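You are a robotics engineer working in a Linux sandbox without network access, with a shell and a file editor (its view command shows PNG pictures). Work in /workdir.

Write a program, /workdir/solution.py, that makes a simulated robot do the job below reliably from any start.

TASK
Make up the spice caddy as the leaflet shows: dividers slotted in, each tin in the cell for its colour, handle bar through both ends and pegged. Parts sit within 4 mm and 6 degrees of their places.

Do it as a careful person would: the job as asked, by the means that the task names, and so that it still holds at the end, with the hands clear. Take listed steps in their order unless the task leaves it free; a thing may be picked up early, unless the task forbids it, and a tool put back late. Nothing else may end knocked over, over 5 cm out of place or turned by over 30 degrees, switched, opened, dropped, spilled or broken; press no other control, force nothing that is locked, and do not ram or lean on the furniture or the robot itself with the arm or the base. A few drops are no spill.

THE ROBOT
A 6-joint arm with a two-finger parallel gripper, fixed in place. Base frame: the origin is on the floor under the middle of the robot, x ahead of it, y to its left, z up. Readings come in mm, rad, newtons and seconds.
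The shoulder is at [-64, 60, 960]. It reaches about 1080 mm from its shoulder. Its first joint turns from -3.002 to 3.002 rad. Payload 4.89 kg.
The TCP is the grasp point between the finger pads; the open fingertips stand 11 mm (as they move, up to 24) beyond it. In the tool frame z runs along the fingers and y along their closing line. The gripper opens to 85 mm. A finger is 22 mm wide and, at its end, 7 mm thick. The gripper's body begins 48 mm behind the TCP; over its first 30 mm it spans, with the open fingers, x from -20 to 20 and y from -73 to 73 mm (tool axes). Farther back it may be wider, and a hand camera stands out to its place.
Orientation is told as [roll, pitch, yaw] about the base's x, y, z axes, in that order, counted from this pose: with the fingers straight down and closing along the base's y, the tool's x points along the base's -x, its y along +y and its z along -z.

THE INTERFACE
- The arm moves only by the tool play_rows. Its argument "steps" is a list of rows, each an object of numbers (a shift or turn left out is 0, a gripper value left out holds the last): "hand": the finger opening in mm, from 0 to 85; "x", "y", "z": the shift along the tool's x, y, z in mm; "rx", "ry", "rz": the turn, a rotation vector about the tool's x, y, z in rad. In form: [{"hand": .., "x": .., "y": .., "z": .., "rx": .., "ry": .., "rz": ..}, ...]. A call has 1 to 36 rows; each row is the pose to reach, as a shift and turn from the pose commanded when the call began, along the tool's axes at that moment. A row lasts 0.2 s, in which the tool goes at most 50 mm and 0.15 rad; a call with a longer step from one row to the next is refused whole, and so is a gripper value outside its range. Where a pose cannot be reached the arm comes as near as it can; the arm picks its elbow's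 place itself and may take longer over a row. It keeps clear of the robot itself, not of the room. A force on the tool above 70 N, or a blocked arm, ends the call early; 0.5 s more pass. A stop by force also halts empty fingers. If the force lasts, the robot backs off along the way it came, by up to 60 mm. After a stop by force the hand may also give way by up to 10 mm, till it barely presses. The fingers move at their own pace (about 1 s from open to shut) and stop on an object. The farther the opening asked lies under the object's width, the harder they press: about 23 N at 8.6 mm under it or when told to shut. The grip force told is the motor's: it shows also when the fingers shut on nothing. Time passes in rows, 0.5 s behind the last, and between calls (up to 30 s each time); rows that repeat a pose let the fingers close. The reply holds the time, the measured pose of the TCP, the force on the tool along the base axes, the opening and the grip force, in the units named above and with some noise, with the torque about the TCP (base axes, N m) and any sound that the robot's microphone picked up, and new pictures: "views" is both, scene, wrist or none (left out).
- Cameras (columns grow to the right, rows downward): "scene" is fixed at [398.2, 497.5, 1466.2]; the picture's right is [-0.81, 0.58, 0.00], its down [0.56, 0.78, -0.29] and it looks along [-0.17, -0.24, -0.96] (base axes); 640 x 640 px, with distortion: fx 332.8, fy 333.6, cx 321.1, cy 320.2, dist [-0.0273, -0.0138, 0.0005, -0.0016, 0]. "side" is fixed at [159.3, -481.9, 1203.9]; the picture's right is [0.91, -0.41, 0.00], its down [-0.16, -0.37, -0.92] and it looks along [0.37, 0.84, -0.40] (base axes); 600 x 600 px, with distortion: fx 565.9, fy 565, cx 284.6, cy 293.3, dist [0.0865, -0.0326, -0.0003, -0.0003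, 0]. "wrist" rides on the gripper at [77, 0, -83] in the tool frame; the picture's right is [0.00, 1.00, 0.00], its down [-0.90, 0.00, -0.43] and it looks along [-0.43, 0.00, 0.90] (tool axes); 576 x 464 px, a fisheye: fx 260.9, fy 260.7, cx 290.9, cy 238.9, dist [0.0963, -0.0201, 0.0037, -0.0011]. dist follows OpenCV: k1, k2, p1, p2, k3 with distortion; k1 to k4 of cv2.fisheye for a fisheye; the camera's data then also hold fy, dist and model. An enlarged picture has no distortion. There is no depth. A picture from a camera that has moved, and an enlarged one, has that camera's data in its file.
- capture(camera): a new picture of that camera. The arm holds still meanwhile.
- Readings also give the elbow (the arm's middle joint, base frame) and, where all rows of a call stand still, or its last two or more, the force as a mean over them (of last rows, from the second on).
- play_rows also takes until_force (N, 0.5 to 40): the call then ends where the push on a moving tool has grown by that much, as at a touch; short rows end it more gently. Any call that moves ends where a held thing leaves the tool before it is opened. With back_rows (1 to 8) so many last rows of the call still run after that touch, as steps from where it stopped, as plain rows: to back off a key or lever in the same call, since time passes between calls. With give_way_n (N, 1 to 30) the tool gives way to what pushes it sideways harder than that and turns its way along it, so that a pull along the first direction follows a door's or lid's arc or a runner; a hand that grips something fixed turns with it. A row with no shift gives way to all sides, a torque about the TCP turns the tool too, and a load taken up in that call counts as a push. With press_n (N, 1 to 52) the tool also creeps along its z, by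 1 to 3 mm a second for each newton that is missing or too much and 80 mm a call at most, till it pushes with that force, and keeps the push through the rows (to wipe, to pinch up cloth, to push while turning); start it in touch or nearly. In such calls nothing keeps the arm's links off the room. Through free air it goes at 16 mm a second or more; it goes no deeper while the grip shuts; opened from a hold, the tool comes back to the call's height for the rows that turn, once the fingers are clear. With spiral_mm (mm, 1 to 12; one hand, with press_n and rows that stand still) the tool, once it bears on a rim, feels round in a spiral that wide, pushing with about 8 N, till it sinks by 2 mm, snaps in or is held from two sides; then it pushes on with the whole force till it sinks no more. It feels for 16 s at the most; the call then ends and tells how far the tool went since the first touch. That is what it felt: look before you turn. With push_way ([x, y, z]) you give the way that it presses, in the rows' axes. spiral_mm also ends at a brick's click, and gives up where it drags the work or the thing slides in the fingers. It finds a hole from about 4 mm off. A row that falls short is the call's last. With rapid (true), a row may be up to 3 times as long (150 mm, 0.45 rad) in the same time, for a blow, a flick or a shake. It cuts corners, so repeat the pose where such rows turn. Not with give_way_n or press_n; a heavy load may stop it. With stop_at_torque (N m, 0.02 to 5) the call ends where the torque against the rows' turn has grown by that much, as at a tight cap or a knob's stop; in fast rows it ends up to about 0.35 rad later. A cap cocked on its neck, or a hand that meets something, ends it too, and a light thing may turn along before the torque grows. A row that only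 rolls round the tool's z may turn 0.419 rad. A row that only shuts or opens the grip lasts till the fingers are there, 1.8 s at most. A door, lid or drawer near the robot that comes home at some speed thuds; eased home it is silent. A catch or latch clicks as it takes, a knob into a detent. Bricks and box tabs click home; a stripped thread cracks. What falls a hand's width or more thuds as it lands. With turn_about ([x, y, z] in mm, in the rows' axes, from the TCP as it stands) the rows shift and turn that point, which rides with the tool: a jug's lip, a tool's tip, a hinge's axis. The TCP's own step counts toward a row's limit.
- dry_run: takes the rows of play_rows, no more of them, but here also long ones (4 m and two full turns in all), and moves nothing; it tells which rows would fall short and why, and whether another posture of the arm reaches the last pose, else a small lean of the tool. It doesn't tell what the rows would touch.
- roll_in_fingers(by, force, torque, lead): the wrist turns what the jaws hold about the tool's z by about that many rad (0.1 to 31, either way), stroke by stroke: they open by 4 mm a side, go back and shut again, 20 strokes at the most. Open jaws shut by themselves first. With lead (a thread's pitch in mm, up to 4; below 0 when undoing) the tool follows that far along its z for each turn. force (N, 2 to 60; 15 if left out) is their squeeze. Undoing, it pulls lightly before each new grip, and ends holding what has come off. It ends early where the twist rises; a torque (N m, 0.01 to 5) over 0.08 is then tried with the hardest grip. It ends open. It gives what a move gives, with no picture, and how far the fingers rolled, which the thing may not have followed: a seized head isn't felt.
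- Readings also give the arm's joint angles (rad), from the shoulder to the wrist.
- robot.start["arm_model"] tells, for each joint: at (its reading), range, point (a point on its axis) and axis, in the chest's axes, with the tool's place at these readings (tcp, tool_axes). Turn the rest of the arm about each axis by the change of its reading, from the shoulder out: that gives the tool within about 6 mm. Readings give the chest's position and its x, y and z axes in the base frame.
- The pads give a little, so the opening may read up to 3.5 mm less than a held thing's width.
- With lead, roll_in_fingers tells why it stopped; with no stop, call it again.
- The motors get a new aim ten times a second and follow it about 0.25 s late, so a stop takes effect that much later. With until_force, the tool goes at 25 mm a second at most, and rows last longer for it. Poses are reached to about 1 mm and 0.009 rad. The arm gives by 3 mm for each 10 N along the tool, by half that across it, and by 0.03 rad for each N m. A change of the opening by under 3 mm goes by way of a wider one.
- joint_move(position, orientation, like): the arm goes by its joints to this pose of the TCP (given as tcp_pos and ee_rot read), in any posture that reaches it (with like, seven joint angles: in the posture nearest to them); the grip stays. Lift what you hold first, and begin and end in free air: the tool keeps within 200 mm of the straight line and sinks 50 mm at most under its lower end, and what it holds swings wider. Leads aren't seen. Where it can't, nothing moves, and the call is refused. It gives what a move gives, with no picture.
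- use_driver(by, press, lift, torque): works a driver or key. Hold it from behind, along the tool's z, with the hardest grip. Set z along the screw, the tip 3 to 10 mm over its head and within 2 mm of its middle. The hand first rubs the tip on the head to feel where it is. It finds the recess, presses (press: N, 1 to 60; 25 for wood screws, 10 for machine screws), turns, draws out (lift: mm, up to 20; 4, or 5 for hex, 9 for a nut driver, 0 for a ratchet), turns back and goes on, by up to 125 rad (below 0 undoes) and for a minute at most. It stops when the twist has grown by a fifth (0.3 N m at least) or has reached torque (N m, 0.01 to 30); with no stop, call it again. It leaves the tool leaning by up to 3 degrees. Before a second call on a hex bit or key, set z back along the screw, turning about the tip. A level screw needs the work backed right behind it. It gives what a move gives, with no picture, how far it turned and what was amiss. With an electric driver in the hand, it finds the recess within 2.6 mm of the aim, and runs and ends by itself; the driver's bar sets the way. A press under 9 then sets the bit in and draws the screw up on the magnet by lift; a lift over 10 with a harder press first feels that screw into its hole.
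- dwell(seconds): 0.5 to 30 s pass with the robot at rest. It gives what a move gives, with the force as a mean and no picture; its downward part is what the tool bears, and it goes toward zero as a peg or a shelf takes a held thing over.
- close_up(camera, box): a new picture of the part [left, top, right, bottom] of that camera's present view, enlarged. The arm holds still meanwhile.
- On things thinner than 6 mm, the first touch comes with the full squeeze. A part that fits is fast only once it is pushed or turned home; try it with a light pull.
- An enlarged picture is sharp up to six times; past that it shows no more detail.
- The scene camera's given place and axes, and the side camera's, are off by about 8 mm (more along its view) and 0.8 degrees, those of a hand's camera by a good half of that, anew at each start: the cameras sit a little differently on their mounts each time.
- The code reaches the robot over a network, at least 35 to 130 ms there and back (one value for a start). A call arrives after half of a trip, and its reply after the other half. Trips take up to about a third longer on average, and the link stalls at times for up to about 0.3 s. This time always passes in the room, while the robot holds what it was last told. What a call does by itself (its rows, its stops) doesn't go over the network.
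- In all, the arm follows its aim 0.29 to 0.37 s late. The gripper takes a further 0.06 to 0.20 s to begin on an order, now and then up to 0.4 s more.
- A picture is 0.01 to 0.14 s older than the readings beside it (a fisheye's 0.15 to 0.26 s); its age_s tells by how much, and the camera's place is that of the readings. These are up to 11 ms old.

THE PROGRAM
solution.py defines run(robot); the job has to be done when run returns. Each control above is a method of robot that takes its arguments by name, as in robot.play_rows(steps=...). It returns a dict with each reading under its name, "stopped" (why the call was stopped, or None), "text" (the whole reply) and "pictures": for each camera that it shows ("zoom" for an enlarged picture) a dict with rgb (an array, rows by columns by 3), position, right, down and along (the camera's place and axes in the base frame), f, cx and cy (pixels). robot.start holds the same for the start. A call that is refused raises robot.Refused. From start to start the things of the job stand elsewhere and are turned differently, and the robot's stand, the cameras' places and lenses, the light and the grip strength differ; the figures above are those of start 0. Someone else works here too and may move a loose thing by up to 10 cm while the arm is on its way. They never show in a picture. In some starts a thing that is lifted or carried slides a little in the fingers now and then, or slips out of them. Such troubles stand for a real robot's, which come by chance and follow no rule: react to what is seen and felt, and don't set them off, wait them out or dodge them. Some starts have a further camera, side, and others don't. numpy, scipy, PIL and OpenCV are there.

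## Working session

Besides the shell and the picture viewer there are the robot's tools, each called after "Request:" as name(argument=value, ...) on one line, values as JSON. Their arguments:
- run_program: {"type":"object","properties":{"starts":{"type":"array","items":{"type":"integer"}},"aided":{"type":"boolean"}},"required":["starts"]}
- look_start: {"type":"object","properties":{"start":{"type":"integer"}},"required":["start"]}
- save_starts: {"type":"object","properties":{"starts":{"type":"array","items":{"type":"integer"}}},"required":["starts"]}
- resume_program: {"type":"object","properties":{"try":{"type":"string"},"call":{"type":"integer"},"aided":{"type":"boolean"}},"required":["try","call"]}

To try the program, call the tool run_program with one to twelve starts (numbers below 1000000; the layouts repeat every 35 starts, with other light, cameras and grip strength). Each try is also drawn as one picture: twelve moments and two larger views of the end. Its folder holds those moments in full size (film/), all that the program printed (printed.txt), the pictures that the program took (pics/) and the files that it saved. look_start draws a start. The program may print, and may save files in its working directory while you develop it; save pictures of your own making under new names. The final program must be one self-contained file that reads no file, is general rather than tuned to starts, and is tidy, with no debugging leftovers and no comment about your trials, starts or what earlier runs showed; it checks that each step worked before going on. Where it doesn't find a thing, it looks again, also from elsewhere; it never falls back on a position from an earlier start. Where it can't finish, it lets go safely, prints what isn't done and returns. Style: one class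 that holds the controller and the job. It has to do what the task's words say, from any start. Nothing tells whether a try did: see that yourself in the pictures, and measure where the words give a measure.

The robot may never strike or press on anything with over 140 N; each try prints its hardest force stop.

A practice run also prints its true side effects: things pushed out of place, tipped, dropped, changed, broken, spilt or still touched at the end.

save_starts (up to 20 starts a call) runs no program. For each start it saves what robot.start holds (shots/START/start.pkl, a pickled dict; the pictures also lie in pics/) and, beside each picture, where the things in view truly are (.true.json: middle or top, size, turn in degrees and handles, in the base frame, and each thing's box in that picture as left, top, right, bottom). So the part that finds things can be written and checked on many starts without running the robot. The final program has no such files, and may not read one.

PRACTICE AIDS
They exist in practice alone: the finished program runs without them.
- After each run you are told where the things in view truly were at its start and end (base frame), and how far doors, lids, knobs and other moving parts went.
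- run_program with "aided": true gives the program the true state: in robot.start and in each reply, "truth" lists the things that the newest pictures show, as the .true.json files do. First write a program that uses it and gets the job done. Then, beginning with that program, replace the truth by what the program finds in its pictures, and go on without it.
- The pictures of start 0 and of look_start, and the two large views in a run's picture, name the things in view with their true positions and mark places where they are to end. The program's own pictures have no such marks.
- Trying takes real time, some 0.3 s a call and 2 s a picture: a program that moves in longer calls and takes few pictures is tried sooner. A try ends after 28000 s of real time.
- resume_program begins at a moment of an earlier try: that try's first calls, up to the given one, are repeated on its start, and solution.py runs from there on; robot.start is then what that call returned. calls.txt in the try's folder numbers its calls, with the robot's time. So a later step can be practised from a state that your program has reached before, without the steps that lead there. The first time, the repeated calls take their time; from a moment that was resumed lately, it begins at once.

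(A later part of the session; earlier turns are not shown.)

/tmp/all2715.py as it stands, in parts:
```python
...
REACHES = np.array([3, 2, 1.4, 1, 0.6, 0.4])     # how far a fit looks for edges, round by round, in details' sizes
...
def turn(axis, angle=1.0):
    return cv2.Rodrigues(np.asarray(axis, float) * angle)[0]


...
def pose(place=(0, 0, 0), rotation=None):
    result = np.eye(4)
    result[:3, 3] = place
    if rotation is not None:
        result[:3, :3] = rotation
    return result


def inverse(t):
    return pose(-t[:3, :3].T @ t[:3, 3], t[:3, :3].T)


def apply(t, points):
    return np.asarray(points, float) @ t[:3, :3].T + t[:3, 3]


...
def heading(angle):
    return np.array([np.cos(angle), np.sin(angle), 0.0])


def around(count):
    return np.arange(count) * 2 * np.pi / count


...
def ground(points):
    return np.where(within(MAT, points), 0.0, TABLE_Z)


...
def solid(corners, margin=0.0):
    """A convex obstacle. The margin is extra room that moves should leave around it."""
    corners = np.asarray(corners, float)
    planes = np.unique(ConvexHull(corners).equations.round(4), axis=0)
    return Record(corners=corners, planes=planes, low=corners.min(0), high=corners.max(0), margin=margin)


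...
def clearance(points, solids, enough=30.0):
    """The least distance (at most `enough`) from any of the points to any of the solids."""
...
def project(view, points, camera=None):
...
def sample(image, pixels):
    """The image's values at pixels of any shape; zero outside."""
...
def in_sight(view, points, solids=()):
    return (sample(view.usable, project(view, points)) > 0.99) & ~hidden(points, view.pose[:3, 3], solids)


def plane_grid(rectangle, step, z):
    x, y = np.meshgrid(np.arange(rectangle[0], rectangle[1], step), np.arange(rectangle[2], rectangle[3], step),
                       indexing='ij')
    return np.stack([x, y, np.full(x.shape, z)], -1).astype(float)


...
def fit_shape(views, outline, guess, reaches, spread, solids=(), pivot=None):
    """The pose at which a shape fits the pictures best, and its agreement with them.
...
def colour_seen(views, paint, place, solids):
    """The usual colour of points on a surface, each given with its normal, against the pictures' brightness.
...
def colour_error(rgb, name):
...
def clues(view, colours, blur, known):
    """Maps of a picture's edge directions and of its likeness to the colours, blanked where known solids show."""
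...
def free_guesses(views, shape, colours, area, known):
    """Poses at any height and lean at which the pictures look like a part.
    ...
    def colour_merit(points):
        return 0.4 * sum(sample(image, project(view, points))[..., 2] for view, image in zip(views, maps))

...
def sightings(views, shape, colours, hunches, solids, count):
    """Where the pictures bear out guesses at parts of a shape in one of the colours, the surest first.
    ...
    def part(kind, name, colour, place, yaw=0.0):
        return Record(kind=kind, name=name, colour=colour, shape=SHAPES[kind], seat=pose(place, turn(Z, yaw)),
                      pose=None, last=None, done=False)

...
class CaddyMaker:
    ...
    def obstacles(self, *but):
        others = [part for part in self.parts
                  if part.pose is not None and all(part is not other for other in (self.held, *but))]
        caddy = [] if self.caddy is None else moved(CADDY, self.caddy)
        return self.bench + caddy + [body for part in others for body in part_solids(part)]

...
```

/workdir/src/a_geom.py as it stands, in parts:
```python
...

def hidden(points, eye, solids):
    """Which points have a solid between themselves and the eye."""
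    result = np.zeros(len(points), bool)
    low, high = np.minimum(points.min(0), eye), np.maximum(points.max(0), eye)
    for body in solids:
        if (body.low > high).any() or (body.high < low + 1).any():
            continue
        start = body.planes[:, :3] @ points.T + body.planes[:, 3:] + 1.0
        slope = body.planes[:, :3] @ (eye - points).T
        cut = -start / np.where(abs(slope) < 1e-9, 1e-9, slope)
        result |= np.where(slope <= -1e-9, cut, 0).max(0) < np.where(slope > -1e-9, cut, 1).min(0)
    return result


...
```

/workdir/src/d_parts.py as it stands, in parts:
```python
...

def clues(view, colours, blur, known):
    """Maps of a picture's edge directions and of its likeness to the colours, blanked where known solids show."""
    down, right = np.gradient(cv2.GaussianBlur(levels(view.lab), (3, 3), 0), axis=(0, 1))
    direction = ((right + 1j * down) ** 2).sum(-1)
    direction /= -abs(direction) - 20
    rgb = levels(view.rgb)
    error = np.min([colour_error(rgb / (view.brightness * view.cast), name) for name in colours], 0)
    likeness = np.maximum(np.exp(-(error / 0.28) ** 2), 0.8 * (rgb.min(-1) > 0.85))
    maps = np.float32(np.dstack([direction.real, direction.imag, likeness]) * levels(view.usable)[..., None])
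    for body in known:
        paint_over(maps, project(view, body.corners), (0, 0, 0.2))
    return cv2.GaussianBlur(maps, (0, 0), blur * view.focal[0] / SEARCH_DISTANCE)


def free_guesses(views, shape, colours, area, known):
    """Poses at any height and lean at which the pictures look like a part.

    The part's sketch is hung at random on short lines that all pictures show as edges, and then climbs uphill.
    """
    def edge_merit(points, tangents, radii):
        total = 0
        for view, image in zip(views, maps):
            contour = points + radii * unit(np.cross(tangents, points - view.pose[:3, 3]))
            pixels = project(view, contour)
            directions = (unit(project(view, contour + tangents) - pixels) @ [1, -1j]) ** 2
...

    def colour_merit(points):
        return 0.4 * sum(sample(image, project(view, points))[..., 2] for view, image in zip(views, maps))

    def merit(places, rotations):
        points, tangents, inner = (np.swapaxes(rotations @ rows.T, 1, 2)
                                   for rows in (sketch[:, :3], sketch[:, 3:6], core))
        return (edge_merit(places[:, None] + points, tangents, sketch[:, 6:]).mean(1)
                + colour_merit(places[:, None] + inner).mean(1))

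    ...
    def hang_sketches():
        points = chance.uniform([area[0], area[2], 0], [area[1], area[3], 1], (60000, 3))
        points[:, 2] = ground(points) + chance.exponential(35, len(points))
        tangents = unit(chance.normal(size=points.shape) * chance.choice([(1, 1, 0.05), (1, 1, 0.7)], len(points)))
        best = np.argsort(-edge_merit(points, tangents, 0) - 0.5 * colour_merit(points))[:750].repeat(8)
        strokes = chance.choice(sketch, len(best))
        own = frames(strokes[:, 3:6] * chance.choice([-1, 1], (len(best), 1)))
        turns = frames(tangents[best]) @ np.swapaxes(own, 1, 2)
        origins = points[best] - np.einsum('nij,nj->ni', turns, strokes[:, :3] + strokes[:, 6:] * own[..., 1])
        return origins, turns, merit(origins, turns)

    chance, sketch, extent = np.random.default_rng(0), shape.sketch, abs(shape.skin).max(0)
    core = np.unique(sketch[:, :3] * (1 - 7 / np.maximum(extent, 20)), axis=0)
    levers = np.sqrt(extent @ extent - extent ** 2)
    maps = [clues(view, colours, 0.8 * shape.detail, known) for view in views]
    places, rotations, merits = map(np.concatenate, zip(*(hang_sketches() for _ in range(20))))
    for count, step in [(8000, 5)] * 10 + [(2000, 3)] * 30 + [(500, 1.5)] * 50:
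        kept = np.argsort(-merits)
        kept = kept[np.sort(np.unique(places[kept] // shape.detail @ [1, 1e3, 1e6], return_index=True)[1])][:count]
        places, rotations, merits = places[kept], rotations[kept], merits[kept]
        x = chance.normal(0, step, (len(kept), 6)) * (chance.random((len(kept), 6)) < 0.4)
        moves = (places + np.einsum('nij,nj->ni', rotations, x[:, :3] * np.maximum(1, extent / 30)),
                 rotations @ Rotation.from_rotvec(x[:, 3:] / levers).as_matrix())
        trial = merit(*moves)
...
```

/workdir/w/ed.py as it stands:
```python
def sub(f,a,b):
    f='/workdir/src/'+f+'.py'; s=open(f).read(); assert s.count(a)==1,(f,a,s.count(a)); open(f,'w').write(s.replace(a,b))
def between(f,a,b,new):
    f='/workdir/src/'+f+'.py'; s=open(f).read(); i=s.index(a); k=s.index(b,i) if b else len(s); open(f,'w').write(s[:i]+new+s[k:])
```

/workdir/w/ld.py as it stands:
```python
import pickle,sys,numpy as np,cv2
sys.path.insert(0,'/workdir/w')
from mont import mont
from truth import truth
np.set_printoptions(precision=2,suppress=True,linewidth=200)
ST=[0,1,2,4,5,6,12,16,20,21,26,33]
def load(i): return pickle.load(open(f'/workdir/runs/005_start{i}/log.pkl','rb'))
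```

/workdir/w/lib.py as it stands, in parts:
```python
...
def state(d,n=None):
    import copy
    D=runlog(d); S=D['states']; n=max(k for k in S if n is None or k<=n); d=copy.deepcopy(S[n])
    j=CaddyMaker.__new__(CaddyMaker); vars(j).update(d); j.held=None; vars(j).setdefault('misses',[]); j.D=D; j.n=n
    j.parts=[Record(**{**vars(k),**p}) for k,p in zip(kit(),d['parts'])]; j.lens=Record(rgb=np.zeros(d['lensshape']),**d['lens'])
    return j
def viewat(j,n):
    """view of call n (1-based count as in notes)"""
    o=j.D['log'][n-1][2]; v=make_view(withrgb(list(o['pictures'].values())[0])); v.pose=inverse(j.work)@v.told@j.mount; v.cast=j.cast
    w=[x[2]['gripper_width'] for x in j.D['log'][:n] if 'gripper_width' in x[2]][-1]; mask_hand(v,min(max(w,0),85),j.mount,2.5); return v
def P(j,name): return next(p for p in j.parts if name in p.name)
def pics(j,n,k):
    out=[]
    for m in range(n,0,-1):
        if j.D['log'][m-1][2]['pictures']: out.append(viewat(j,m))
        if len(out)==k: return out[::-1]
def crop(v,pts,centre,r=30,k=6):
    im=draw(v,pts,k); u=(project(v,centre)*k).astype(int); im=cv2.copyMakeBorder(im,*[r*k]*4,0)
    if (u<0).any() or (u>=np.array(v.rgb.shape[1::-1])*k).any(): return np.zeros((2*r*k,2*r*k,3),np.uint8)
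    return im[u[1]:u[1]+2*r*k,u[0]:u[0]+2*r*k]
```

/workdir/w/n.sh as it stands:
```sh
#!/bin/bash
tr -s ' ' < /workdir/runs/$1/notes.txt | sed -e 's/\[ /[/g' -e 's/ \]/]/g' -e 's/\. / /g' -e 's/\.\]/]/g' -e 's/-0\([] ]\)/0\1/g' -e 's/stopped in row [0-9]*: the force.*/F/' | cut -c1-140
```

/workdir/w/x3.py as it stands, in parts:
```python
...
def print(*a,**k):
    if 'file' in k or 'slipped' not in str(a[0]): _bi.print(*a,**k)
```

Request:
run_program(starts=[141,143,145,150,151,157,159,160])

```text
start 141: the program ran to its end; ended at 833 s after 430 calls; force stops 0; side effects: none; picture: runs/043_start141/film.png
truly, at the start (base frame, mm): short divider middle [630.0, 552.0, 768.0], turned 0.0 degrees; short divider middle [630.0, 598.0, 768.0], turned 0.0 degrees; short divider middle [630.0, 108.0, 768.0], turned 0.0 degrees; short divider middle [630.0, 62.0, 768.0], turned 0.0 degrees; long divider middle [640.0, 330.0, 768.0], turned -90.0 degrees; black spice tin middle [506.0, 391.0, 780.0], turned -4.0 degrees; green spice tin middle [720.0, -72.0, 780.0], turned 92.0 degrees; pink spice tin middle [920.0, 616.0, 780.0], turned -118.0 degrees; white spice tin middle [512.0, 230.0, 780.0], turned -37.0 degrees; blue spice tin middle [844.0, 0.0, 790.0], turned 32.0 degrees; red spice tin middle [528.0, -45.0, 780.0], turned 18.0 degrees; yellow spice tin middle [837.0, 718.0, 780.0], turned 122.0 degrees; purple spice tin middle [656.0, -13.0, 790.0], turned 169.0 degrees; orange spice tin middle [578.0, 506.0, 790.0], turned -4.0 degrees; teal spice tin middle [772.0, 605.0, 790.0], turned 144.0 degrees; handle bar middle [521.0, 634.0, 748.0], turned 90.0 degrees
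truly, at the end (base frame, mm): short divider middle [760.0, 359.0, 786.0], turned 0.0 degrees; short divider middle [760.0, 418.0, 786.0], turned 0.0 degrees; short divider middle [760.0, 301.0, 786.0], turned 0.0 degrees; short divider middle [760.0, 244.0, 786.0], turned 0.0 degrees; long divider middle [760.0, 331.0, 786.0], turned -90.0 degrees; black spice tin middle [791.0, 445.0, 808.0], turned -106.0 degrees; green spice tin middle [790.0, 388.0, 808.0], turned 158.0 degrees; pink spice tin middle [791.0, 331.0, 808.0], turned -124.0 degrees; white spice tin middle [790.0, 274.0, 808.0], turned -1.0 degrees; blue spice tin middle [791.0, 215.0, 808.0], turned 121.0 degrees; red spice tin middle [730.0, 448.0, 808.0], turned 102.0 degrees; yellow spice tin middle [730.0, 389.0, 808.0], turned 152.0 degrees; purple spice tin middle [730.0, 331.0, 808.0], turned -132.0 degrees; orange spice tin middle [730.0, 272.0, 808.0], turned 8.0 degrees; teal spice tin middle [731.0, 215.0, 808.0], turned 41.0 degrees; handle bar middle [760.0, 330.0, 889.0], turned -90.0 degrees
The caddy is made up.
calls 430 real 1608 cpu 186

start 143: the program ran to its end; ended at 963 s after 456 calls; force stops 0; side effects: none; picture: runs/043_start143/film.png
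truly, at the start (base frame, mm): short divider middle [530.0, 652.0, 768.0], turned 0.0 degrees; short divider middle [530.0, 698.0, 768.0], turned 0.0 degrees; short divider middle [530.0, 208.0, 768.0], turned 0.0 degrees; short divider middle [530.0, 162.0, 768.0], turned 0.0 degrees; long divider middle [540.0, 430.0, 768.0], turned -90.0 degrees; black spice tin middle [772.0, 739.0, 790.0], turned 69.0 degrees; green spice tin middle [639.0, 101.0, 790.0], turned 2.0 degrees; pink spice tin middle [691.0, 835.0, 780.0], turned 69.0 degrees; white spice tin middle [557.0, 103.0, 790.0], turned -18.0 degrees; blue spice tin middle [770.0, 1.0, 761.0], turned -176.0 degrees; red spice tin middle [693.0, 163.0, 790.0], turned -168.0 degrees; yellow spice tin middle [686.0, 641.0, 790.0], turned 102.0 degrees; purple spice tin middle [576.0, 35.0, 780.0], turned 162.0 degrees; orange spice tin middle [437.0, 752.0, 780.0], turned 119.0 degrees; teal spice tin middle [615.0, 823.0, 780.0], turned -158.0 degrees; handle bar middle [488.0, 430.0, 768.0], turned -90.0 degrees
truly, at the end (base frame, mm): short divider middle [660.0, 343.0, 786.0], turned 0.0 degrees; short divider middle [660.0, 460.0, 786.0], turned 0.0 degrees; short divider middle [660.0, 402.0, 786.0], turned 0.0 degrees; short divider middle [660.0, 517.0, 786.0], turned 0.0 degrees; long divider middle [660.0, 430.0, 786.0], turned -90.0 degrees; black spice tin middle [691.0, 546.0, 808.0], turned 117.0 degrees; green spice tin middle [689.0, 490.0, 808.0], turned 57.0 degrees; pink spice tin middle [689.0, 431.0, 808.0], turned 38.0 degrees; white spice tin middle [690.0, 373.0, 808.0], turned 42.0 degrees; blue spice tin middle [689.0, 314.0, 808.0], turned -157.0 degrees; red spice tin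 middle [630.0, 546.0, 808.0], turned -108.0 degrees; yellow spice tin middle [629.0, 489.0, 808.0], turned 54.0 degrees; purple spice tin middle [629.0, 430.0, 808.0], turned -138.0 degrees; orange spice tin middle [629.0, 372.0, 808.0], turned 113.0 degrees; teal spice tin middle [629.0, 314.0, 808.0], turned 92.0 degrees; handle bar middle [660.0, 431.0, 889.0], turned 90.0 degrees
short divider 1: the fingers met something on their way to it
The caddy is made up.
calls 456 real 1779 cpu 230

start 145: the program ran to its end; ended at 1141 s after 502 calls; force stops 0; side effects: none; picture: runs/043_start145/film.png
truly, at the start (base frame, mm): short divider middle [630.0, -48.0, 768.0], turned 0.0 degrees; short divider middle [630.0, -2.0, 768.0], turned 0.0 degrees; short divider middle [630.0, -492.0, 768.0], turned 0.0 degrees; short divider middle [630.0, -538.0, 768.0], turned 0.0 degrees; long divider middle [640.0, -270.0, 768.0], turned -90.0 degrees; black spice tin middle [760.0, -44.0, 790.0], turned -82.0 degrees; green spice tin middle [949.0, -574.0, 761.0], turned 87.0 degrees; pink spice tin middle [924.0, 61.0, 780.0], turned -177.0 degrees; white spice tin middle [530.0, -343.0, 780.0], turned 107.0 degrees; blue spice tin middle [840.0, -686.0, 762.0], turned -176.0 degrees; red spice tin middle [647.0, -677.0, 780.0], turned 164.0 degrees; yellow spice tin middle [529.0, 55.0, 780.0], turned 24.0 degrees; purple spice tin middle [773.0, -494.0, 790.0], turned 99.0 degrees; orange spice tin middle [633.0, 162.0, 762.0], turned -178.0 degrees; teal spice tin middle [797.0, 48.0, 790.0], turned 129.0 degrees; handle bar middle [588.0, -270.0, 768.0], turned -90.0 degrees
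truly, at the end (base frame, mm): short divider middle [759.0, -241.0, 786.0], turned 0.0 degrees; short divider middle [760.0, -183.0, 786.0], turned 0.0 degrees; short divider middle [759.0, -299.0, 786.0], turned 0.0 degrees; short divider middle [759.0, -357.0, 786.0], turned 0.0 degrees; long divider middle [759.0, -271.0, 786.0], turned -90.0 degrees; black spice tin middle [789.0, -154.0, 808.0], turned -113.0 degrees; green spice tin middle [791.0, -212.0, 808.0], turned 83.0 degrees; pink spice tin middle [790.0, -270.0, 808.0], turned 141.0 degrees; white spice tin middle [790.0, -329.0, 808.0], turned 104.0 degrees; blue spice tin middle [788.0, -387.0, 808.0], turned 143.0 degrees; red spice tin middle [731.0, -154.0, 808.0], turned -77.0 degrees; yellow spice tin middle [729.0, -212.0, 808.0], turned -13.0 degrees; purple spice tin middle [729.0, -269.0, 808.0], turned 93.0 degrees; orange spice tin middle [729.0, -328.0, 808.0], turned -107.0 degrees; teal spice tin middle [730.0, -385.0, 808.0], turned 75.0 degrees; handle bar middle [759.0, -272.0, 889.0], turned 89.0 degrees
blue tin: it slipped out of the fingers
The caddy is made up.
calls 502 real 2035 cpu 321

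start 150: the program ran to its end; ended at 995 s after 483 calls; force stops 0; side effects: none; picture: runs/043_start150/film.png
truly, at the start (base frame, mm): short divider middle [430.0, 552.0, 768.0], turned 0.0 degrees; short divider middle [430.0, 598.0, 768.0], turned 0.0 degrees; short divider middle [430.0, 108.0, 768.0], turned 0.0 degrees; short divider middle [430.0, 62.0, 768.0], turned 0.0 degrees; long divider middle [440.0, 330.0, 768.0], turned -90.0 degrees; black spice tin middle [331.0, 703.0, 780.0], turned -175.0 degrees; green spice tin middle [503.0, -77.0, 780.0], turned -103.0 degrees; pink spice tin middle [567.0, 736.0, 780.0], turned -128.0 degrees; white spice tin middle [655.0, -90.0, 761.0], turned 0.0 degrees; blue spice tin middle [431.0, -26.0, 790.0], turned 95.0 degrees; red spice tin middle [638.0, 89.0, 790.0], turned -103.0 degrees; yellow spice tin middle [324.0, 517.0, 780.0], turned 96.0 degrees; purple spice tin middle [345.0, -60.0, 780.0], turned 130.0 degrees; orange spice tin middle [623.0, 624.0, 790.0], turned -95.0 degrees; teal spice tin middle [766.0, 683.0, 762.0], turned 85.0 degrees; handle bar middle [388.0, 330.0, 768.0], turned -90.0 degrees
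truly, at the end (base frame, mm): short divider middle [560.0, 359.0, 786.0], turned 0.0 degrees; short divider middle [560.0, 417.0, 786.0], turned 0.0 degrees; short divider middle [560.0, 301.0, 786.0], turned 0.0 degrees; short divider middle [560.0, 243.0, 786.0], turned 0.0 degrees; long divider middle [560.0, 329.0, 786.0], turned -90.0 degrees; black spice tin middle [590.0, 446.0, 808.0], turned -146.0 degrees; green spice tin middle [591.0, 388.0, 808.0], turned -31.0 degrees; pink spice tin middle [591.0, 331.0, 808.0], turned -122.0 degrees; white spice tin middle [591.0, 271.0, 808.0], turned 51.0 degrees; blue spice tin middle [590.0, 215.0, 808.0], turned -156.0 degrees; red spice tin middle [531.0, 447.0, 808.0], turned -37.0 degrees; yellow spice tin middle [531.0, 388.0, 808.0], turned 96.0 degrees; purple spice tin middle [531.0, 330.0, 808.0], turned -143.0 degrees; orange spice tin middle [531.0, 272.0, 808.0], turned -83.0 degrees; teal spice tin middle [531.0, 213.0, 808.0], turned 74.0 degrees; handle bar middle [560.0, 329.0, 889.0], turned 90.0 degrees
green tin: it slipped out of the fingers
blue tin: it slipped out of the fingers
purple tin: it slipped out of the fingers
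The caddy is made up.
calls 483 real 1843 cpu 231

start 151: the program ran to its end; ended at 912 s after 412 calls; force stops 0; side effects: none; picture: runs/043_start151/film.png
truly, at the start (base frame, mm): short divider middle [553.0, -267.0, 768.0], turned -45.0 degrees; short divider middle [585.0, -235.0, 768.0], turned -45.0 degrees; short divider middle [239.0, -581.0, 768.0], turned -45.0 degrees; short divider middle [206.0, -614.0, 768.0], turned -45.0 degrees; long divider middle [403.0, -431.0, 768.0], turned -135.0 degrees; black spice tin middle [852.0, -423.0, 761.0], turned 44.0 degrees; green spice tin middle [569.0, -600.0, 790.0], turned 133.0 degrees; pink spice tin middle [756.0, -206.0, 780.0], turned -3.0 degrees; white spice tin middle [205.0, -472.0, 780.0], turned -51.0 degrees; blue spice tin middle [175.0, -697.0, 790.0], turned -25.0 degrees; red spice tin middle [284.0, -709.0, 790.0], turned 43.0 degrees; yellow spice tin middle [748.0, -344.0, 790.0], turned 110.0 degrees; purple spice tin middle [278.0, -812.0, 790.0], turned -158.0 degrees; orange spice tin middle [651.0, -102.0, 780.0], turned -130.0 degrees; teal spice tin middle [703.0, -163.0, 780.0], turned -44.0 degrees; handle bar middle [366.0, -395.0, 768.0], turned -135.0 degrees
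truly, at the end (base frame, mm): short divider middle [549.0, -455.0, 786.0], turned -45.0 degrees; short divider middle [426.0, -579.0, 786.0], turned 135.0 degrees; short divider middle [508.0, -496.0, 786.0], turned -45.0 degrees; short divider middle [467.0, -538.0, 786.0], turned -45.0 degrees; long divider middle [487.0, -517.0, 786.0], turned -135.0 degrees; black spice tin middle [591.0, -456.0, 808.0], turned -79.0 degrees; green spice tin middle [550.0, -497.0, 808.0], turned 98.0 degrees; pink spice tin middle [509.0, -538.0, 808.0], turned -62.0 degrees; white spice tin middle [469.0, -580.0, 808.0], turned -59.0 degrees; blue spice tin middle [427.0, -621.0, 808.0], turned -67.0 degrees; red spice tin middle [548.0, -414.0, 808.0], turned 139.0 degrees; yellow spice tin middle [507.0, -455.0, 808.0], turned 151.0 degrees; purple spice tin middle [370.0, -1122.0, 762.0], turned -74.0 degrees; orange spice tin middle [425.0, -537.0, 808.0], turned -177.0 degrees; teal spice tin middle [385.0, -579.0, 808.0], turned -121.0 degrees; handle bar middle [366.0, -395.0, 768.0], turned -135.0 degrees
pink tin: the fingers did not close on it as planned
purple tin: it slipped out of the fingers
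purple tin: no way to take it was found
purple tin: no way to take it was found
purple tin: no way to take it was found
Stopped: the step with the tin could not be finished
Not in place: purple tin, handle bar, right peg, left peg
calls 412 real 1703 cpu 244

start 157: the program ran to its end; ended at 1047 s after 520 calls; force stops 0; side effects: none; picture: runs/043_start157/film.png
truly, at the start (base frame, mm): short divider middle [553.0, -267.0, 768.0], turned -45.0 degrees; short divider middle [585.0, -235.0, 768.0], turned -45.0 degrees; short divider middle [239.0, -581.0, 768.0], turned -45.0 degrees; short divider middle [206.0, -614.0, 768.0], turned -45.0 degrees; long divider middle [403.0, -431.0, 768.0], turned -135.0 degrees; black spice tin middle [769.0, -221.0, 780.0], turned -20.0 degrees; green spice tin middle [196.0, -782.0, 780.0], turned -86.0 degrees; pink spice tin middle [763.0, -364.0, 790.0], turned 49.0 degrees; white spice tin middle [55.0, -624.0, 780.0], turned 148.0 degrees; blue spice tin middle [411.0, -740.0, 790.0], turned 78.0 degrees; red spice tin middle [113.0, -697.0, 780.0], turned 174.0 degrees; yellow spice tin middle [696.0, -112.0, 761.0], turned 132.0 degrees; purple spice tin middle [263.0, -882.0, 761.0], turned -45.0 degrees; orange spice tin middle [538.0, -139.0, 780.0], turned -51.0 degrees; teal spice tin middle [604.0, -561.0, 790.0], turned 127.0 degrees; handle bar middle [366.0, -395.0, 768.0], turned -135.0 degrees
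truly, at the end (base frame, mm): short divider middle [508.0, -496.0, 786.0], turned -45.0 degrees; short divider middle [549.0, -455.0, 786.0], turned 135.0 degrees; short divider middle [467.0, -537.0, 786.0], turned -45.0 degrees; short divider middle [427.0, -578.0, 786.0], turned 135.0 degrees; long divider middle [488.0, -517.0, 786.0], turned -135.0 degrees; black spice tin middle [592.0, -454.0, 808.0], turned -114.0 degrees; green spice tin middle [551.0, -498.0, 808.0], turned -92.0 degrees; pink spice tin middle [510.0, -537.0, 808.0], turned -6.0 degrees; white spice tin middle [468.0, -579.0, 808.0], turned 160.0 degrees; blue spice tin middle [426.0, -620.0, 808.0], turned 7.0 degrees; red spice tin middle [550.0, -413.0, 808.0], turned -71.0 degrees; yellow spice tin middle [508.0, -454.0, 808.0], turned 149.0 degrees; purple spice tin middle [467.0, -496.0, 808.0], turned -137.0 degrees; orange spice tin middle [427.0, -537.0, 808.0], turned -15.0 degrees; teal spice tin middle [385.0, -579.0, 808.0], turned 79.0 degrees; handle bar middle [488.0, -516.0, 889.0], turned 45.0 degrees
black tin: the fingers did not close on it as planned
The caddy is made up.
calls 520 real 1853 cpu 201

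start 159: the program ran to its end; ended at 1261 s after 564 calls; force stops 0; side effects: none; picture: runs/043_start159/film.png
truly, at the start (base frame, mm): short divider middle [480.0, 602.0, 768.0], turned 0.0 degrees; short divider middle [480.0, 648.0, 768.0], turned 0.0 degrees; short divider middle [480.0, 158.0, 768.0], turned 0.0 degrees; short divider middle [480.0, 112.0, 768.0], turned 0.0 degrees; long divider middle [490.0, 380.0, 768.0], turned -90.0 degrees; black spice tin middle [723.0, 406.0, 790.0], turned 75.0 degrees; green spice tin middle [663.0, 24.0, 790.0], turned 3.0 degrees; pink spice tin middle [596.0, 785.0, 780.0], turned -157.0 degrees; white spice tin middle [767.0, 67.0, 780.0], turned -125.0 degrees; blue spice tin middle [631.0, 140.0, 790.0], turned -62.0 degrees; red spice tin middle [387.0, 49.0, 780.0], turned 163.0 degrees; yellow spice tin middle [684.0, 683.0, 790.0], turned 61.0 degrees; purple spice tin middle [539.0, -23.0, 780.0], turned 175.0 degrees; orange spice tin middle [689.0, 765.0, 780.0], turned 42.0 degrees; teal spice tin middle [463.0, 775.0, 780.0], turned 81.0 degrees; handle bar middle [438.0, 380.0, 768.0], turned -90.0 degrees
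truly, at the end (base frame, mm): short divider middle [610.0, 293.0, 786.0], turned -180.0 degrees; short divider middle [609.0, 467.0, 786.0], turned 0.0 degrees; short divider middle [610.0, 351.0, 786.0], turned 0.0 degrees; short divider middle [610.0, 409.0, 786.0], turned 0.0 degrees; long divider middle [610.0, 381.0, 786.0], turned -90.0 degrees; black spice tin middle [640.0, 495.0, 808.0], turned 144.0 degrees; green spice tin middle [640.0, 438.0, 808.0], turned 63.0 degrees; pink spice tin middle [640.0, 379.0, 808.0], turned -153.0 degrees; white spice tin middle [640.0, 322.0, 808.0], turned -71.0 degrees; blue spice tin middle [640.0, 265.0, 808.0], turned 17.0 degrees; red spice tin middle [580.0, 497.0, 808.0], turned -119.0 degrees; yellow spice tin middle [581.0, 438.0, 808.0], turned 73.0 degrees; purple spice tin middle [580.0, 379.0, 808.0], turned 145.0 degrees; orange spice tin middle [581.0, 323.0, 808.0], turned 48.0 degrees; teal spice tin middle [580.0, 263.0, 808.0], turned -28.0 degrees; handle bar middle [610.0, 380.0, 889.0], turned 90.0 degrees
right peg: it slipped out of the fingers
left peg: the fingers met something on their way to it
left peg: the fingers met something on their way to it
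left peg: the fingers met something on their way to it
left peg: the fingers met something on their way to it
left peg: the fingers met something on their way to it
left peg: it slipped out of the fingers
left peg: it had to be drawn clear
left peg: it had to be drawn clear
left peg: it had to be drawn clear
left peg: it slipped out of the fingers
The caddy is made up.
calls 564 real 2158 cpu 334

start 160: the program ran to its end; ended at 2102 s after 810 calls; force stops 0; side effects: none; picture: runs/043_start160/film.png
truly, at the start (base frame, mm): short divider middle [624.0, -197.0, 768.0], turned -45.0 degrees; short divider middle [656.0, -164.0, 768.0], turned -45.0 degrees; short divider middle [310.0, -511.0, 768.0], turned -45.0 degrees; short divider middle [277.0, -543.0, 768.0], turned -45.0 degrees; long divider middle [474.0, -361.0, 768.0], turned -135.0 degrees; black spice tin middle [877.0, -300.0, 790.0], turned 166.0 degrees; green spice tin middle [507.0, -755.0, 780.0], turned -167.0 degrees; pink spice tin middle [815.0, -257.0, 790.0], turned -3.0 degrees; white spice tin middle [197.0, -544.0, 790.0], turned 32.0 degrees; blue spice tin middle [140.0, -578.0, 780.0], turned 141.0 degrees; red spice tin middle [260.0, -730.0, 780.0], turned -131.0 degrees; yellow spice tin middle [684.0, -79.0, 790.0], turned 123.0 degrees; purple spice tin middle [453.0, -665.0, 790.0], turned 59.0 degrees; orange spice tin middle [816.0, -115.0, 761.0], turned -48.0 degrees; teal spice tin middle [866.0, -189.0, 780.0], turned -64.0 degrees; handle bar middle [407.0, -278.0, 754.0], turned 56.0 degrees
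truly, at the end (base frame, mm): short divider middle [578.0, -425.0, 786.0], turned -45.0 degrees; short divider middle [619.0, -384.0, 786.0], turned -45.0 degrees; short divider middle [538.0, -466.0, 786.0], turned -45.0 degrees; short divider middle [497.0, -507.0, 786.0], turned 135.0 degrees; long divider middle [558.0, -446.0, 786.0], turned -135.0 degrees; black spice tin middle [663.0, -385.0, 808.0], turned 69.0 degrees; green spice tin middle [620.0, -426.0, 808.0], turned -132.0 degrees; pink spice tin middle [579.0, -467.0, 808.0], turned -66.0 degrees; white spice tin middle [539.0, -509.0, 808.0], turned 32.0 degrees; blue spice tin middle [501.0, -550.0, 838.0], turned -146.0 degrees; red spice tin middle [619.0, -343.0, 808.0], turned -29.0 degrees; yellow spice tin middle [579.0, -384.0, 808.0], turned 148.0 degrees; purple spice tin middle [537.0, -426.0, 808.0], turned 35.0 degrees; orange spice tin middle [496.0, -466.0, 808.0], turned -173.0 degrees; teal spice tin middle [455.0, -506.0, 808.0], turned -178.0 degrees; handle bar middle [407.0, -278.0, 754.0], turned 56.0 degrees
long divider: it slipped out of the fingers
long divider: it slipped out of the fingers
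green tin: it slipped out of the fingers
pink tin: it slipped out of the fingers
blue tin: it slipped out of the fingers
blue tin: it slipped out of the fingers
blue tin: it was not found
yellow tin: it slipped out of the fingers
blue tin: it was not found
blue tin: it was not found
Stopped: the step with the tin could not be finished
Not in place: blue tin, handle bar, right peg, left peg
calls 810 real 3453 cpu 976
```

```bash
cd /workdir; w/n.sh 043_start151 | grep -E "purple" | head -12 | cut -c1-110; echo; w/n.sh 043_start160 | awk '/plan blue/{f=1} f' | grep -v "caddy \[" | grep -E "blue|guide|loose" | head -22 | cut -c1-110
```

```text
[51] found purple tin [60.9 -358.1 39.3] [0 0 1] 0.86 0.18 10
[301] plan purple tin 0.1 hold [0 0 38 0 0 0] 60 to 0 [-29 -0.7 58]
[303] measure purple tin [-0.6 0.3 0.5] [-1.2 -0.8 -1.4] 0.92 1
[305] grasp purple tin [-0.7 0 -0.9 -1.9 -1.4 -1.7] 44.0 [-0.4 0.1 0.2]
[309] lose purple tin it slipped out of the fingers
[309] TROUBLE purple tin it slipped out of the fingers
[309] search purple tin [62.1 -229.6 235.3]
[345] found purple tin [344.7 -511.4 12.7] [0.5 0.9 0] 0.78 0.16 1
[345] TROUBLE purple tin no way to take it was found
[387] TROUBLE purple tin no way to take it was found
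[399] TROUBLE purple tin no way to take it was found

[282] plan blue tin 0.1 hold [0 0 38 0 0 0] 60 to 0 [29.7 -116.2 57.9]
[284] measure blue tin [-0.2 0.6 -0.1] [1.1 -3.3 5.9] 0.92 1
[286] grasp blue tin [0.1 0.3 0.2 1.2 2.1 2.5] 43.5 [0.4 0.4 0.3]
[290] lose blue tin it slipped out of the fingers
[290] TROUBLE blue tin it slipped out of the fingers
[290] search blue tin [-68 -277.8 206.4]
[296] found blue tin [-45.9 -185.9 21.7] [1 -0.2 0] 0.84 0.19 1
[296] plan blue tin 14.9 hold [0 13 0 0 2221.4 2221.4] 85 to 2 [0 260 21.7]
[298] measure blue tin [0 0 0.8] [0.1 0.4 -1.6] 0.9 1
[300] grasp blue tin [0 0.2 -0.1 -4.8 1.2 -2.7] 80.2 [-0.1 -0.1 -0.5]
[304] in hand blue tin 0.39 slid [-3.4 1.7] 0.2 80.2
[304] loose [-1.5 0.6 5.2 0.3 -1.8 -2.1] 0.72 TAKEN 
[305] guide [1 -0.1 -0.8 2.1 -4.9 3.2] [-0.1 0.6 -1] True
[306] in hand blue tin 0.73 slid [-1.1 1.1] 0.57 80.2
[306] loose [-0.1 0.1 0.1 0.1 -0.6 -0.5] 0.74 
[307] guide [0.4 0.6 -0.5 0.1 -4.6 3.4] [0.4 0 0.4] False
[310] measure blue tin [-2 7.9 0.9] [1.6 -3.7 -16.7] 0.89 1
[314] measure blue tin [-2.1 7.7 1.6] [-0.8 5.4 -9.5] 0.85 3
[314] plan blue tin 6.0 hold [6.8 0 35.3 0 750 0] 60 to 0 [30 -116.3 57.5]
[316] measure blue tin [0.6 0.2 -0.7] [-1.5 3.5 0.1] 0.92 1
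[318] grasp blue tin [-0.4 -0.9 0.3 1 -1.2 -2.5] 43.9 [0.3 0.1 0.6]
[321] in hand blue tin 0.05 slid [13 12.2] 0.25 41.4
```

```bash
cd /workdir; w/n.sh 043_start160 | awk '/^\[321\]/{f=1} f' | grep -v "caddy \[" | head -9 | cut -c1-110; cd w; cat > t62.py <<'E'
from lib import *
j=state('043_start160',330); print(j.n); ims=[]
for v in pics(j,j.n+6,3):
    ims.append(crop(v,np.zeros((0,3)),np.array([30,-116,90.]),100,2))
ims.append(cv2.resize(viewat(j,321).rgb[...,::-1],(400,400)))
cv2.imwrite('o.png',np.hstack(ims))
E
python3 t62.py
```

```text
[321] in hand blue tin 0.05 slid [13 12.2] 0.25 41.4
[321] loose [14.7 1.2 10.2 0.1 -2.3 -0.7] 0.35 TAKEN SLID
[323] guide [-0.1 -0.1 -0.4 0.7 -1.1 -2.1] [-0.8 -0.3 -1] True
[324] in hand blue tin 0.3 slid [2.9 2.9] 0.42 41.4
[324] loose [1.8 -0.4 4 -0.9 -43.7 -5] 0.39 SLID
[328] lose blue tin it slipped out of the fingers
[328] TROUBLE blue tin it slipped out of the fingers
[328] search blue tin [30.2 -116.9 90.6]
[334] measure purple tin [-0.6 -0.2 -0.8] [12.2 -9.5 0.9] 0.79 2
328
```

View /workdir/w/o.png

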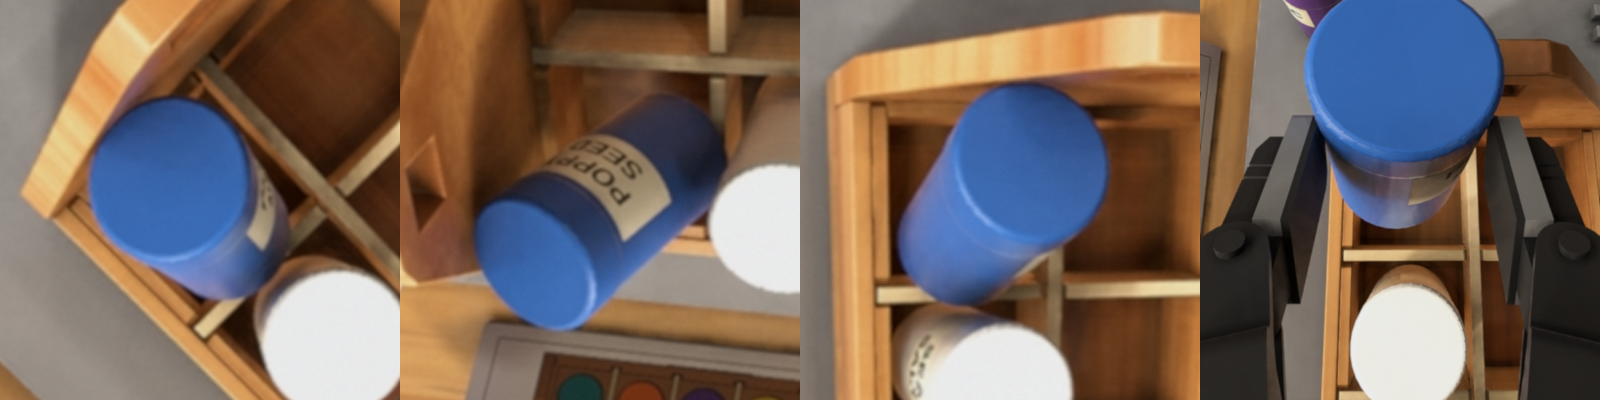

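```bash
cd /workdir/w; cat > t63.py <<'E'
from lib import *
j=state('043_start160',330); V=pics(j,j.n+6,3); p=P(j,'blue'); S=j.obstacles(); sh=p.shape
c=apply(inverse(j.work),[501,-550,837]); print(c)
best=max((fit_shape(V,sh.outline,pose(c,turn(heading(a),t)),sh.detail*REACHES,[5,5,5,.1,.1,.1],S) for a in around(8) for t in (.3,.5)),key=lambda r:r[1]); T=best[0]
print(T[:3,3],T[:3,2]*100,best[1],clearance(apply(T,sh.skin),S),colour_error(colour_seen(V,sh.paint,T,S),'blue'),[round(in_sight(v,apply(T,sh.skin),S).mean(),2) for v in V])
area=np.repeat(p.last[:2],2)+[-170,170,-170,170]
G=free_guesses(V,sh,{'blue'},area,S[len(j.bench):])
for g in G[:6]: print(g[:3,3],g[:3,2],round(clearance(apply(g,sh.skin),S)),fit_shape(V,sh.outline,g,sh.detail*REACHES,[5,5,5,.1,.1,.1],S)[1])
E
python3 t63.py
```

```text
[  32.7 -114.2   88.7]
[  32.4 -114.    87.7] [ -0.2 -31.   95.1] 0.7679425837320574 0.6181835427014022 0.1881566694164447 [np.float64(1.0), np.float64(0.99), np.float64(1.0)]
[ 172.5 -127.1   51.2] [-0. -1.  0.] -13 0.36335403726708076
[ 189.4 -165.    -3.3] [-0.3  0.2  0.9] -36 0.42857142857142855
[ 176.2 -128.    34.2] [ 0.   1.  -0.1] -27 0.38961038961038963
[ 198.7 -163.8    0.2] [ 0.6 -0.2 -0.8] -33 0.3695652173913043
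[ 179.8 -156.9   42. ] [ 0.4 -0.2 -0.9] -36 0.32
[ 180.8 -131.6    7.8] [ 0.1 -0.8 -0.6] -30 0.5238095238095238
```

```bash
cd /workdir/w; python3 - <<'E'
from ed import *
sub('a_geom',"def hidden(points","""def inside(points, solids):
    \"\"\"Which points lie well within a solid.\"\"\"
    result = np.zeros(points.shape[:-1], bool)
    for body in solids:
        near = ((points > body.low) & (points < body.high)).all(-1)
        result[near] |= (points[near] @ body.planes[:, :3].T + body.planes[:, 3]).max(1) < -1
    return result


def hidden(points""")
sub('d_parts','''def free_guesses(views, shape, colours, area, known):
    """Poses at any height and lean at which the pictures look like a part.
''','''def free_guesses(views, shape, colours, area, solids, ignored, floor=0.0):
    """Poses at any height and lean, outside the solids, at which the pictures look like a part.
''')
sub('d_parts',"                + colour_merit(places[:, None] + inner).mean(1))","                + body_merit(places[:, None] + inner).mean(1))")
sub('d_parts',"0.5 * colour_merit(points)","0.5 * body_merit(points)")
sub('d_parts','''    def colour_merit(points):
        return 0.4 * sum(sample(image, project(view, points))[..., 2] for view, image in zip(views, maps))
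''','''    def body_merit(points):
        taken = ndimage.map_coordinates(filled, np.moveaxis(points - cells[0, 0, 0], -1, 0) / 4, order=0)
        return 0.4 * sum(sample(image, project(view, points))[..., 2] for view, image in zip(views, maps)) - 3.0 * taken
''')
sub('d_parts',"ground(points) + chance.exponential","ground(points) + floor + chance.exponential")
sub('d_parts',"    maps = [clues(view, colours, 0.8 * shape.detail, known) for view in views]\n","""    maps = [clues(view, colours, 0.8 * shape.detail, ignored) for view in views]
    cells = plane_grid(area, 4, 0.0)[:, :, None] + np.outer(np.arange(-30, 200, 4), Z)
    filled = np.uint8(inside(cells, solids))
""")
sub('d_parts','def clues(view, colours, blur, known):','def clues(view, colours, blur, ignored):')
sub('d_parts','blanked where known solids show','blank where ignored solids show')
sub('d_parts','    for body in known:','    for body in ignored:')
E
cat > t64.py <<'E'
from lib import *
import lib,re,sys
lib.note=lambda *a:0
C=[('043_start160',328,334,'blue tin',[32.4,-114,87.7])]
for f in sorted(glob.glob('/workdir/runs/0[2-4]*/notes.txt')):
    r=f.split('/')[3]; n0=None
    for l in open(f):
        m=re.match(r'\[(\d+)\] search',l)
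        if m: n0=int(m[1])
        m=re.match(r'\[(\d+)\] found (.*?) \[(.*?)\] \[(.*?)\] ([\d.]+)',l)
        if m and n0:
            c=np.array(m[3].split(),float); a=abs(np.array(m[4].split(),float))[2]
            if float(m[5])>.68 and ((abs(c[0])<85 and abs(c[1])<175) or .15<a<.95): C.append((r,n0,int(m[1]),m[2],c))
k=int(sys.argv[1])
for r,n0,n,name,c in C[k::2]:
    try: j=state(r,n0); V=pics(j,n,3)
    except Exception: continue
    p=P(j,name); p.pose=None; S=j.obstacles(); sh=p.shape; out=[]; t=time.time()
    area=np.repeat(c[:2],2)+[-170,170,-170,170]
    for a,ig,fl in ((area,S[len(j.bench):],0),(np.clip(area,[-90,-90,-190,-190],[90,90,190,190]),[],30)):
        if a[1]-a[0]<10 or a[3]-a[2]<10: out.append('x'); continue
        G=free_guesses(V,sh,{p.colour},a,S,ig,fl); F=sightings(V,sh,{p.colour},[(G,.1,5)],S,11)
        out.append([(round(np.linalg.norm(s.pose[:3,3]-c)),round(float(s.fit),2)) for s in F[:2]])
    print(r.replace('_start','/'),n,name,np.round(c).astype(int),str(out).replace(',',''),round(time.time()-t),flush=True)
E
(timeout 560 python3 t64.py 0 > o0 2>&1 & timeout 560 python3 t64.py 1 > o1 2>&1; wait); cat o0 o1 | tr -s ' ' | cut -c1-100
```

```text
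043/160 334 blue tin [ 32 -114 88] [[] [(0 0.77)]] 13
020/4 80 short divider 2 [-124 -240 12] [[(0 0.86)] [(177 0.65) (167 0.56)]] 17
022/4 24 short divider 4 [-123 -240 11] [[(0 0.85)] [(176 0.66)]] 17
022/4 48 short divider 4 [-121 -239 10] [[(2 0.83)] [(178 0.66) (205 0.64)]] 16
022/4 72 short divider 4 [-122 -240 12] [[(0 0.87)] [(162 0.71) (148 0.64)]] 20
022/4 96 short divider 4 [-123 -240 12] [[(0 0.86)] [(228 0.72)]] 16
022/4 120 short divider 4 [-120 -240 12] [[(0 0.85)] [(147 0.62)]] 17
022/4 144 short divider 4 [-118 -239 10] [[(2 0.85)] [(198 0.68) (146 0.63)]] 17
024/81 111 short divider 1 [-134 252 10] [[(1 0.74)] [(146 0.66) (181 0.64)]] 18
031/87 165 long divider [-140 0 11] [[(0 0.92) (137 0.59)] []] 22
031/97 124 short divider 4 [-131 250 11] [[(0 0.8)] []] 16
037/137 281 long divider [-182 15 4] [[] [(196 0.57)]] 17
043/160 224 green tin [28 54 59] [[] [(1 0.8)]] 13
020/21 86 short divider 2 [-69 39 22] [[] [(92 0.61)]] 16
022/4 12 short divider 4 [-123 -240 12] [[(0 0.85)] [(176 0.66)]] 16
022/4 36 short divider 4 [-122 -239 12] [[(0 0.86)] [(176 0.67)]] 17
022/4 60 short divider 4 [-122 -240 12] [[(0 0.82)] [(176 0.67)]] 17
022/4 84 short divider 4 [-122 -240 12] [[(0 0.85)] [(228 0.71)]] 16
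022/4 108 short divider 4 [-122 -240 12] [[(0 0.87)] [(176 0.67) (201 0.56)]] 16
022/4 132 short divider 4 [-120 -240 12] [[(0 0.87)] []] 16
022/4 156 short divider 4 [-118 -240 11] [[(0 0.85)] [(175 0.65)]] 18
031/81 141 short divider 4 [-182 -130 8] [[] [(170 0.7)]] 18
031/90 688 right peg [ -81 -112 7] [[(0 0.84)] [(0 0.85)]] 9
034/125 436 right peg [ -83 -173 32] [[(0 0.89)] [(0 0.88)]] 8
038/144 439 left peg [-205 55 6] [[(0 0.95)] []] 8
```

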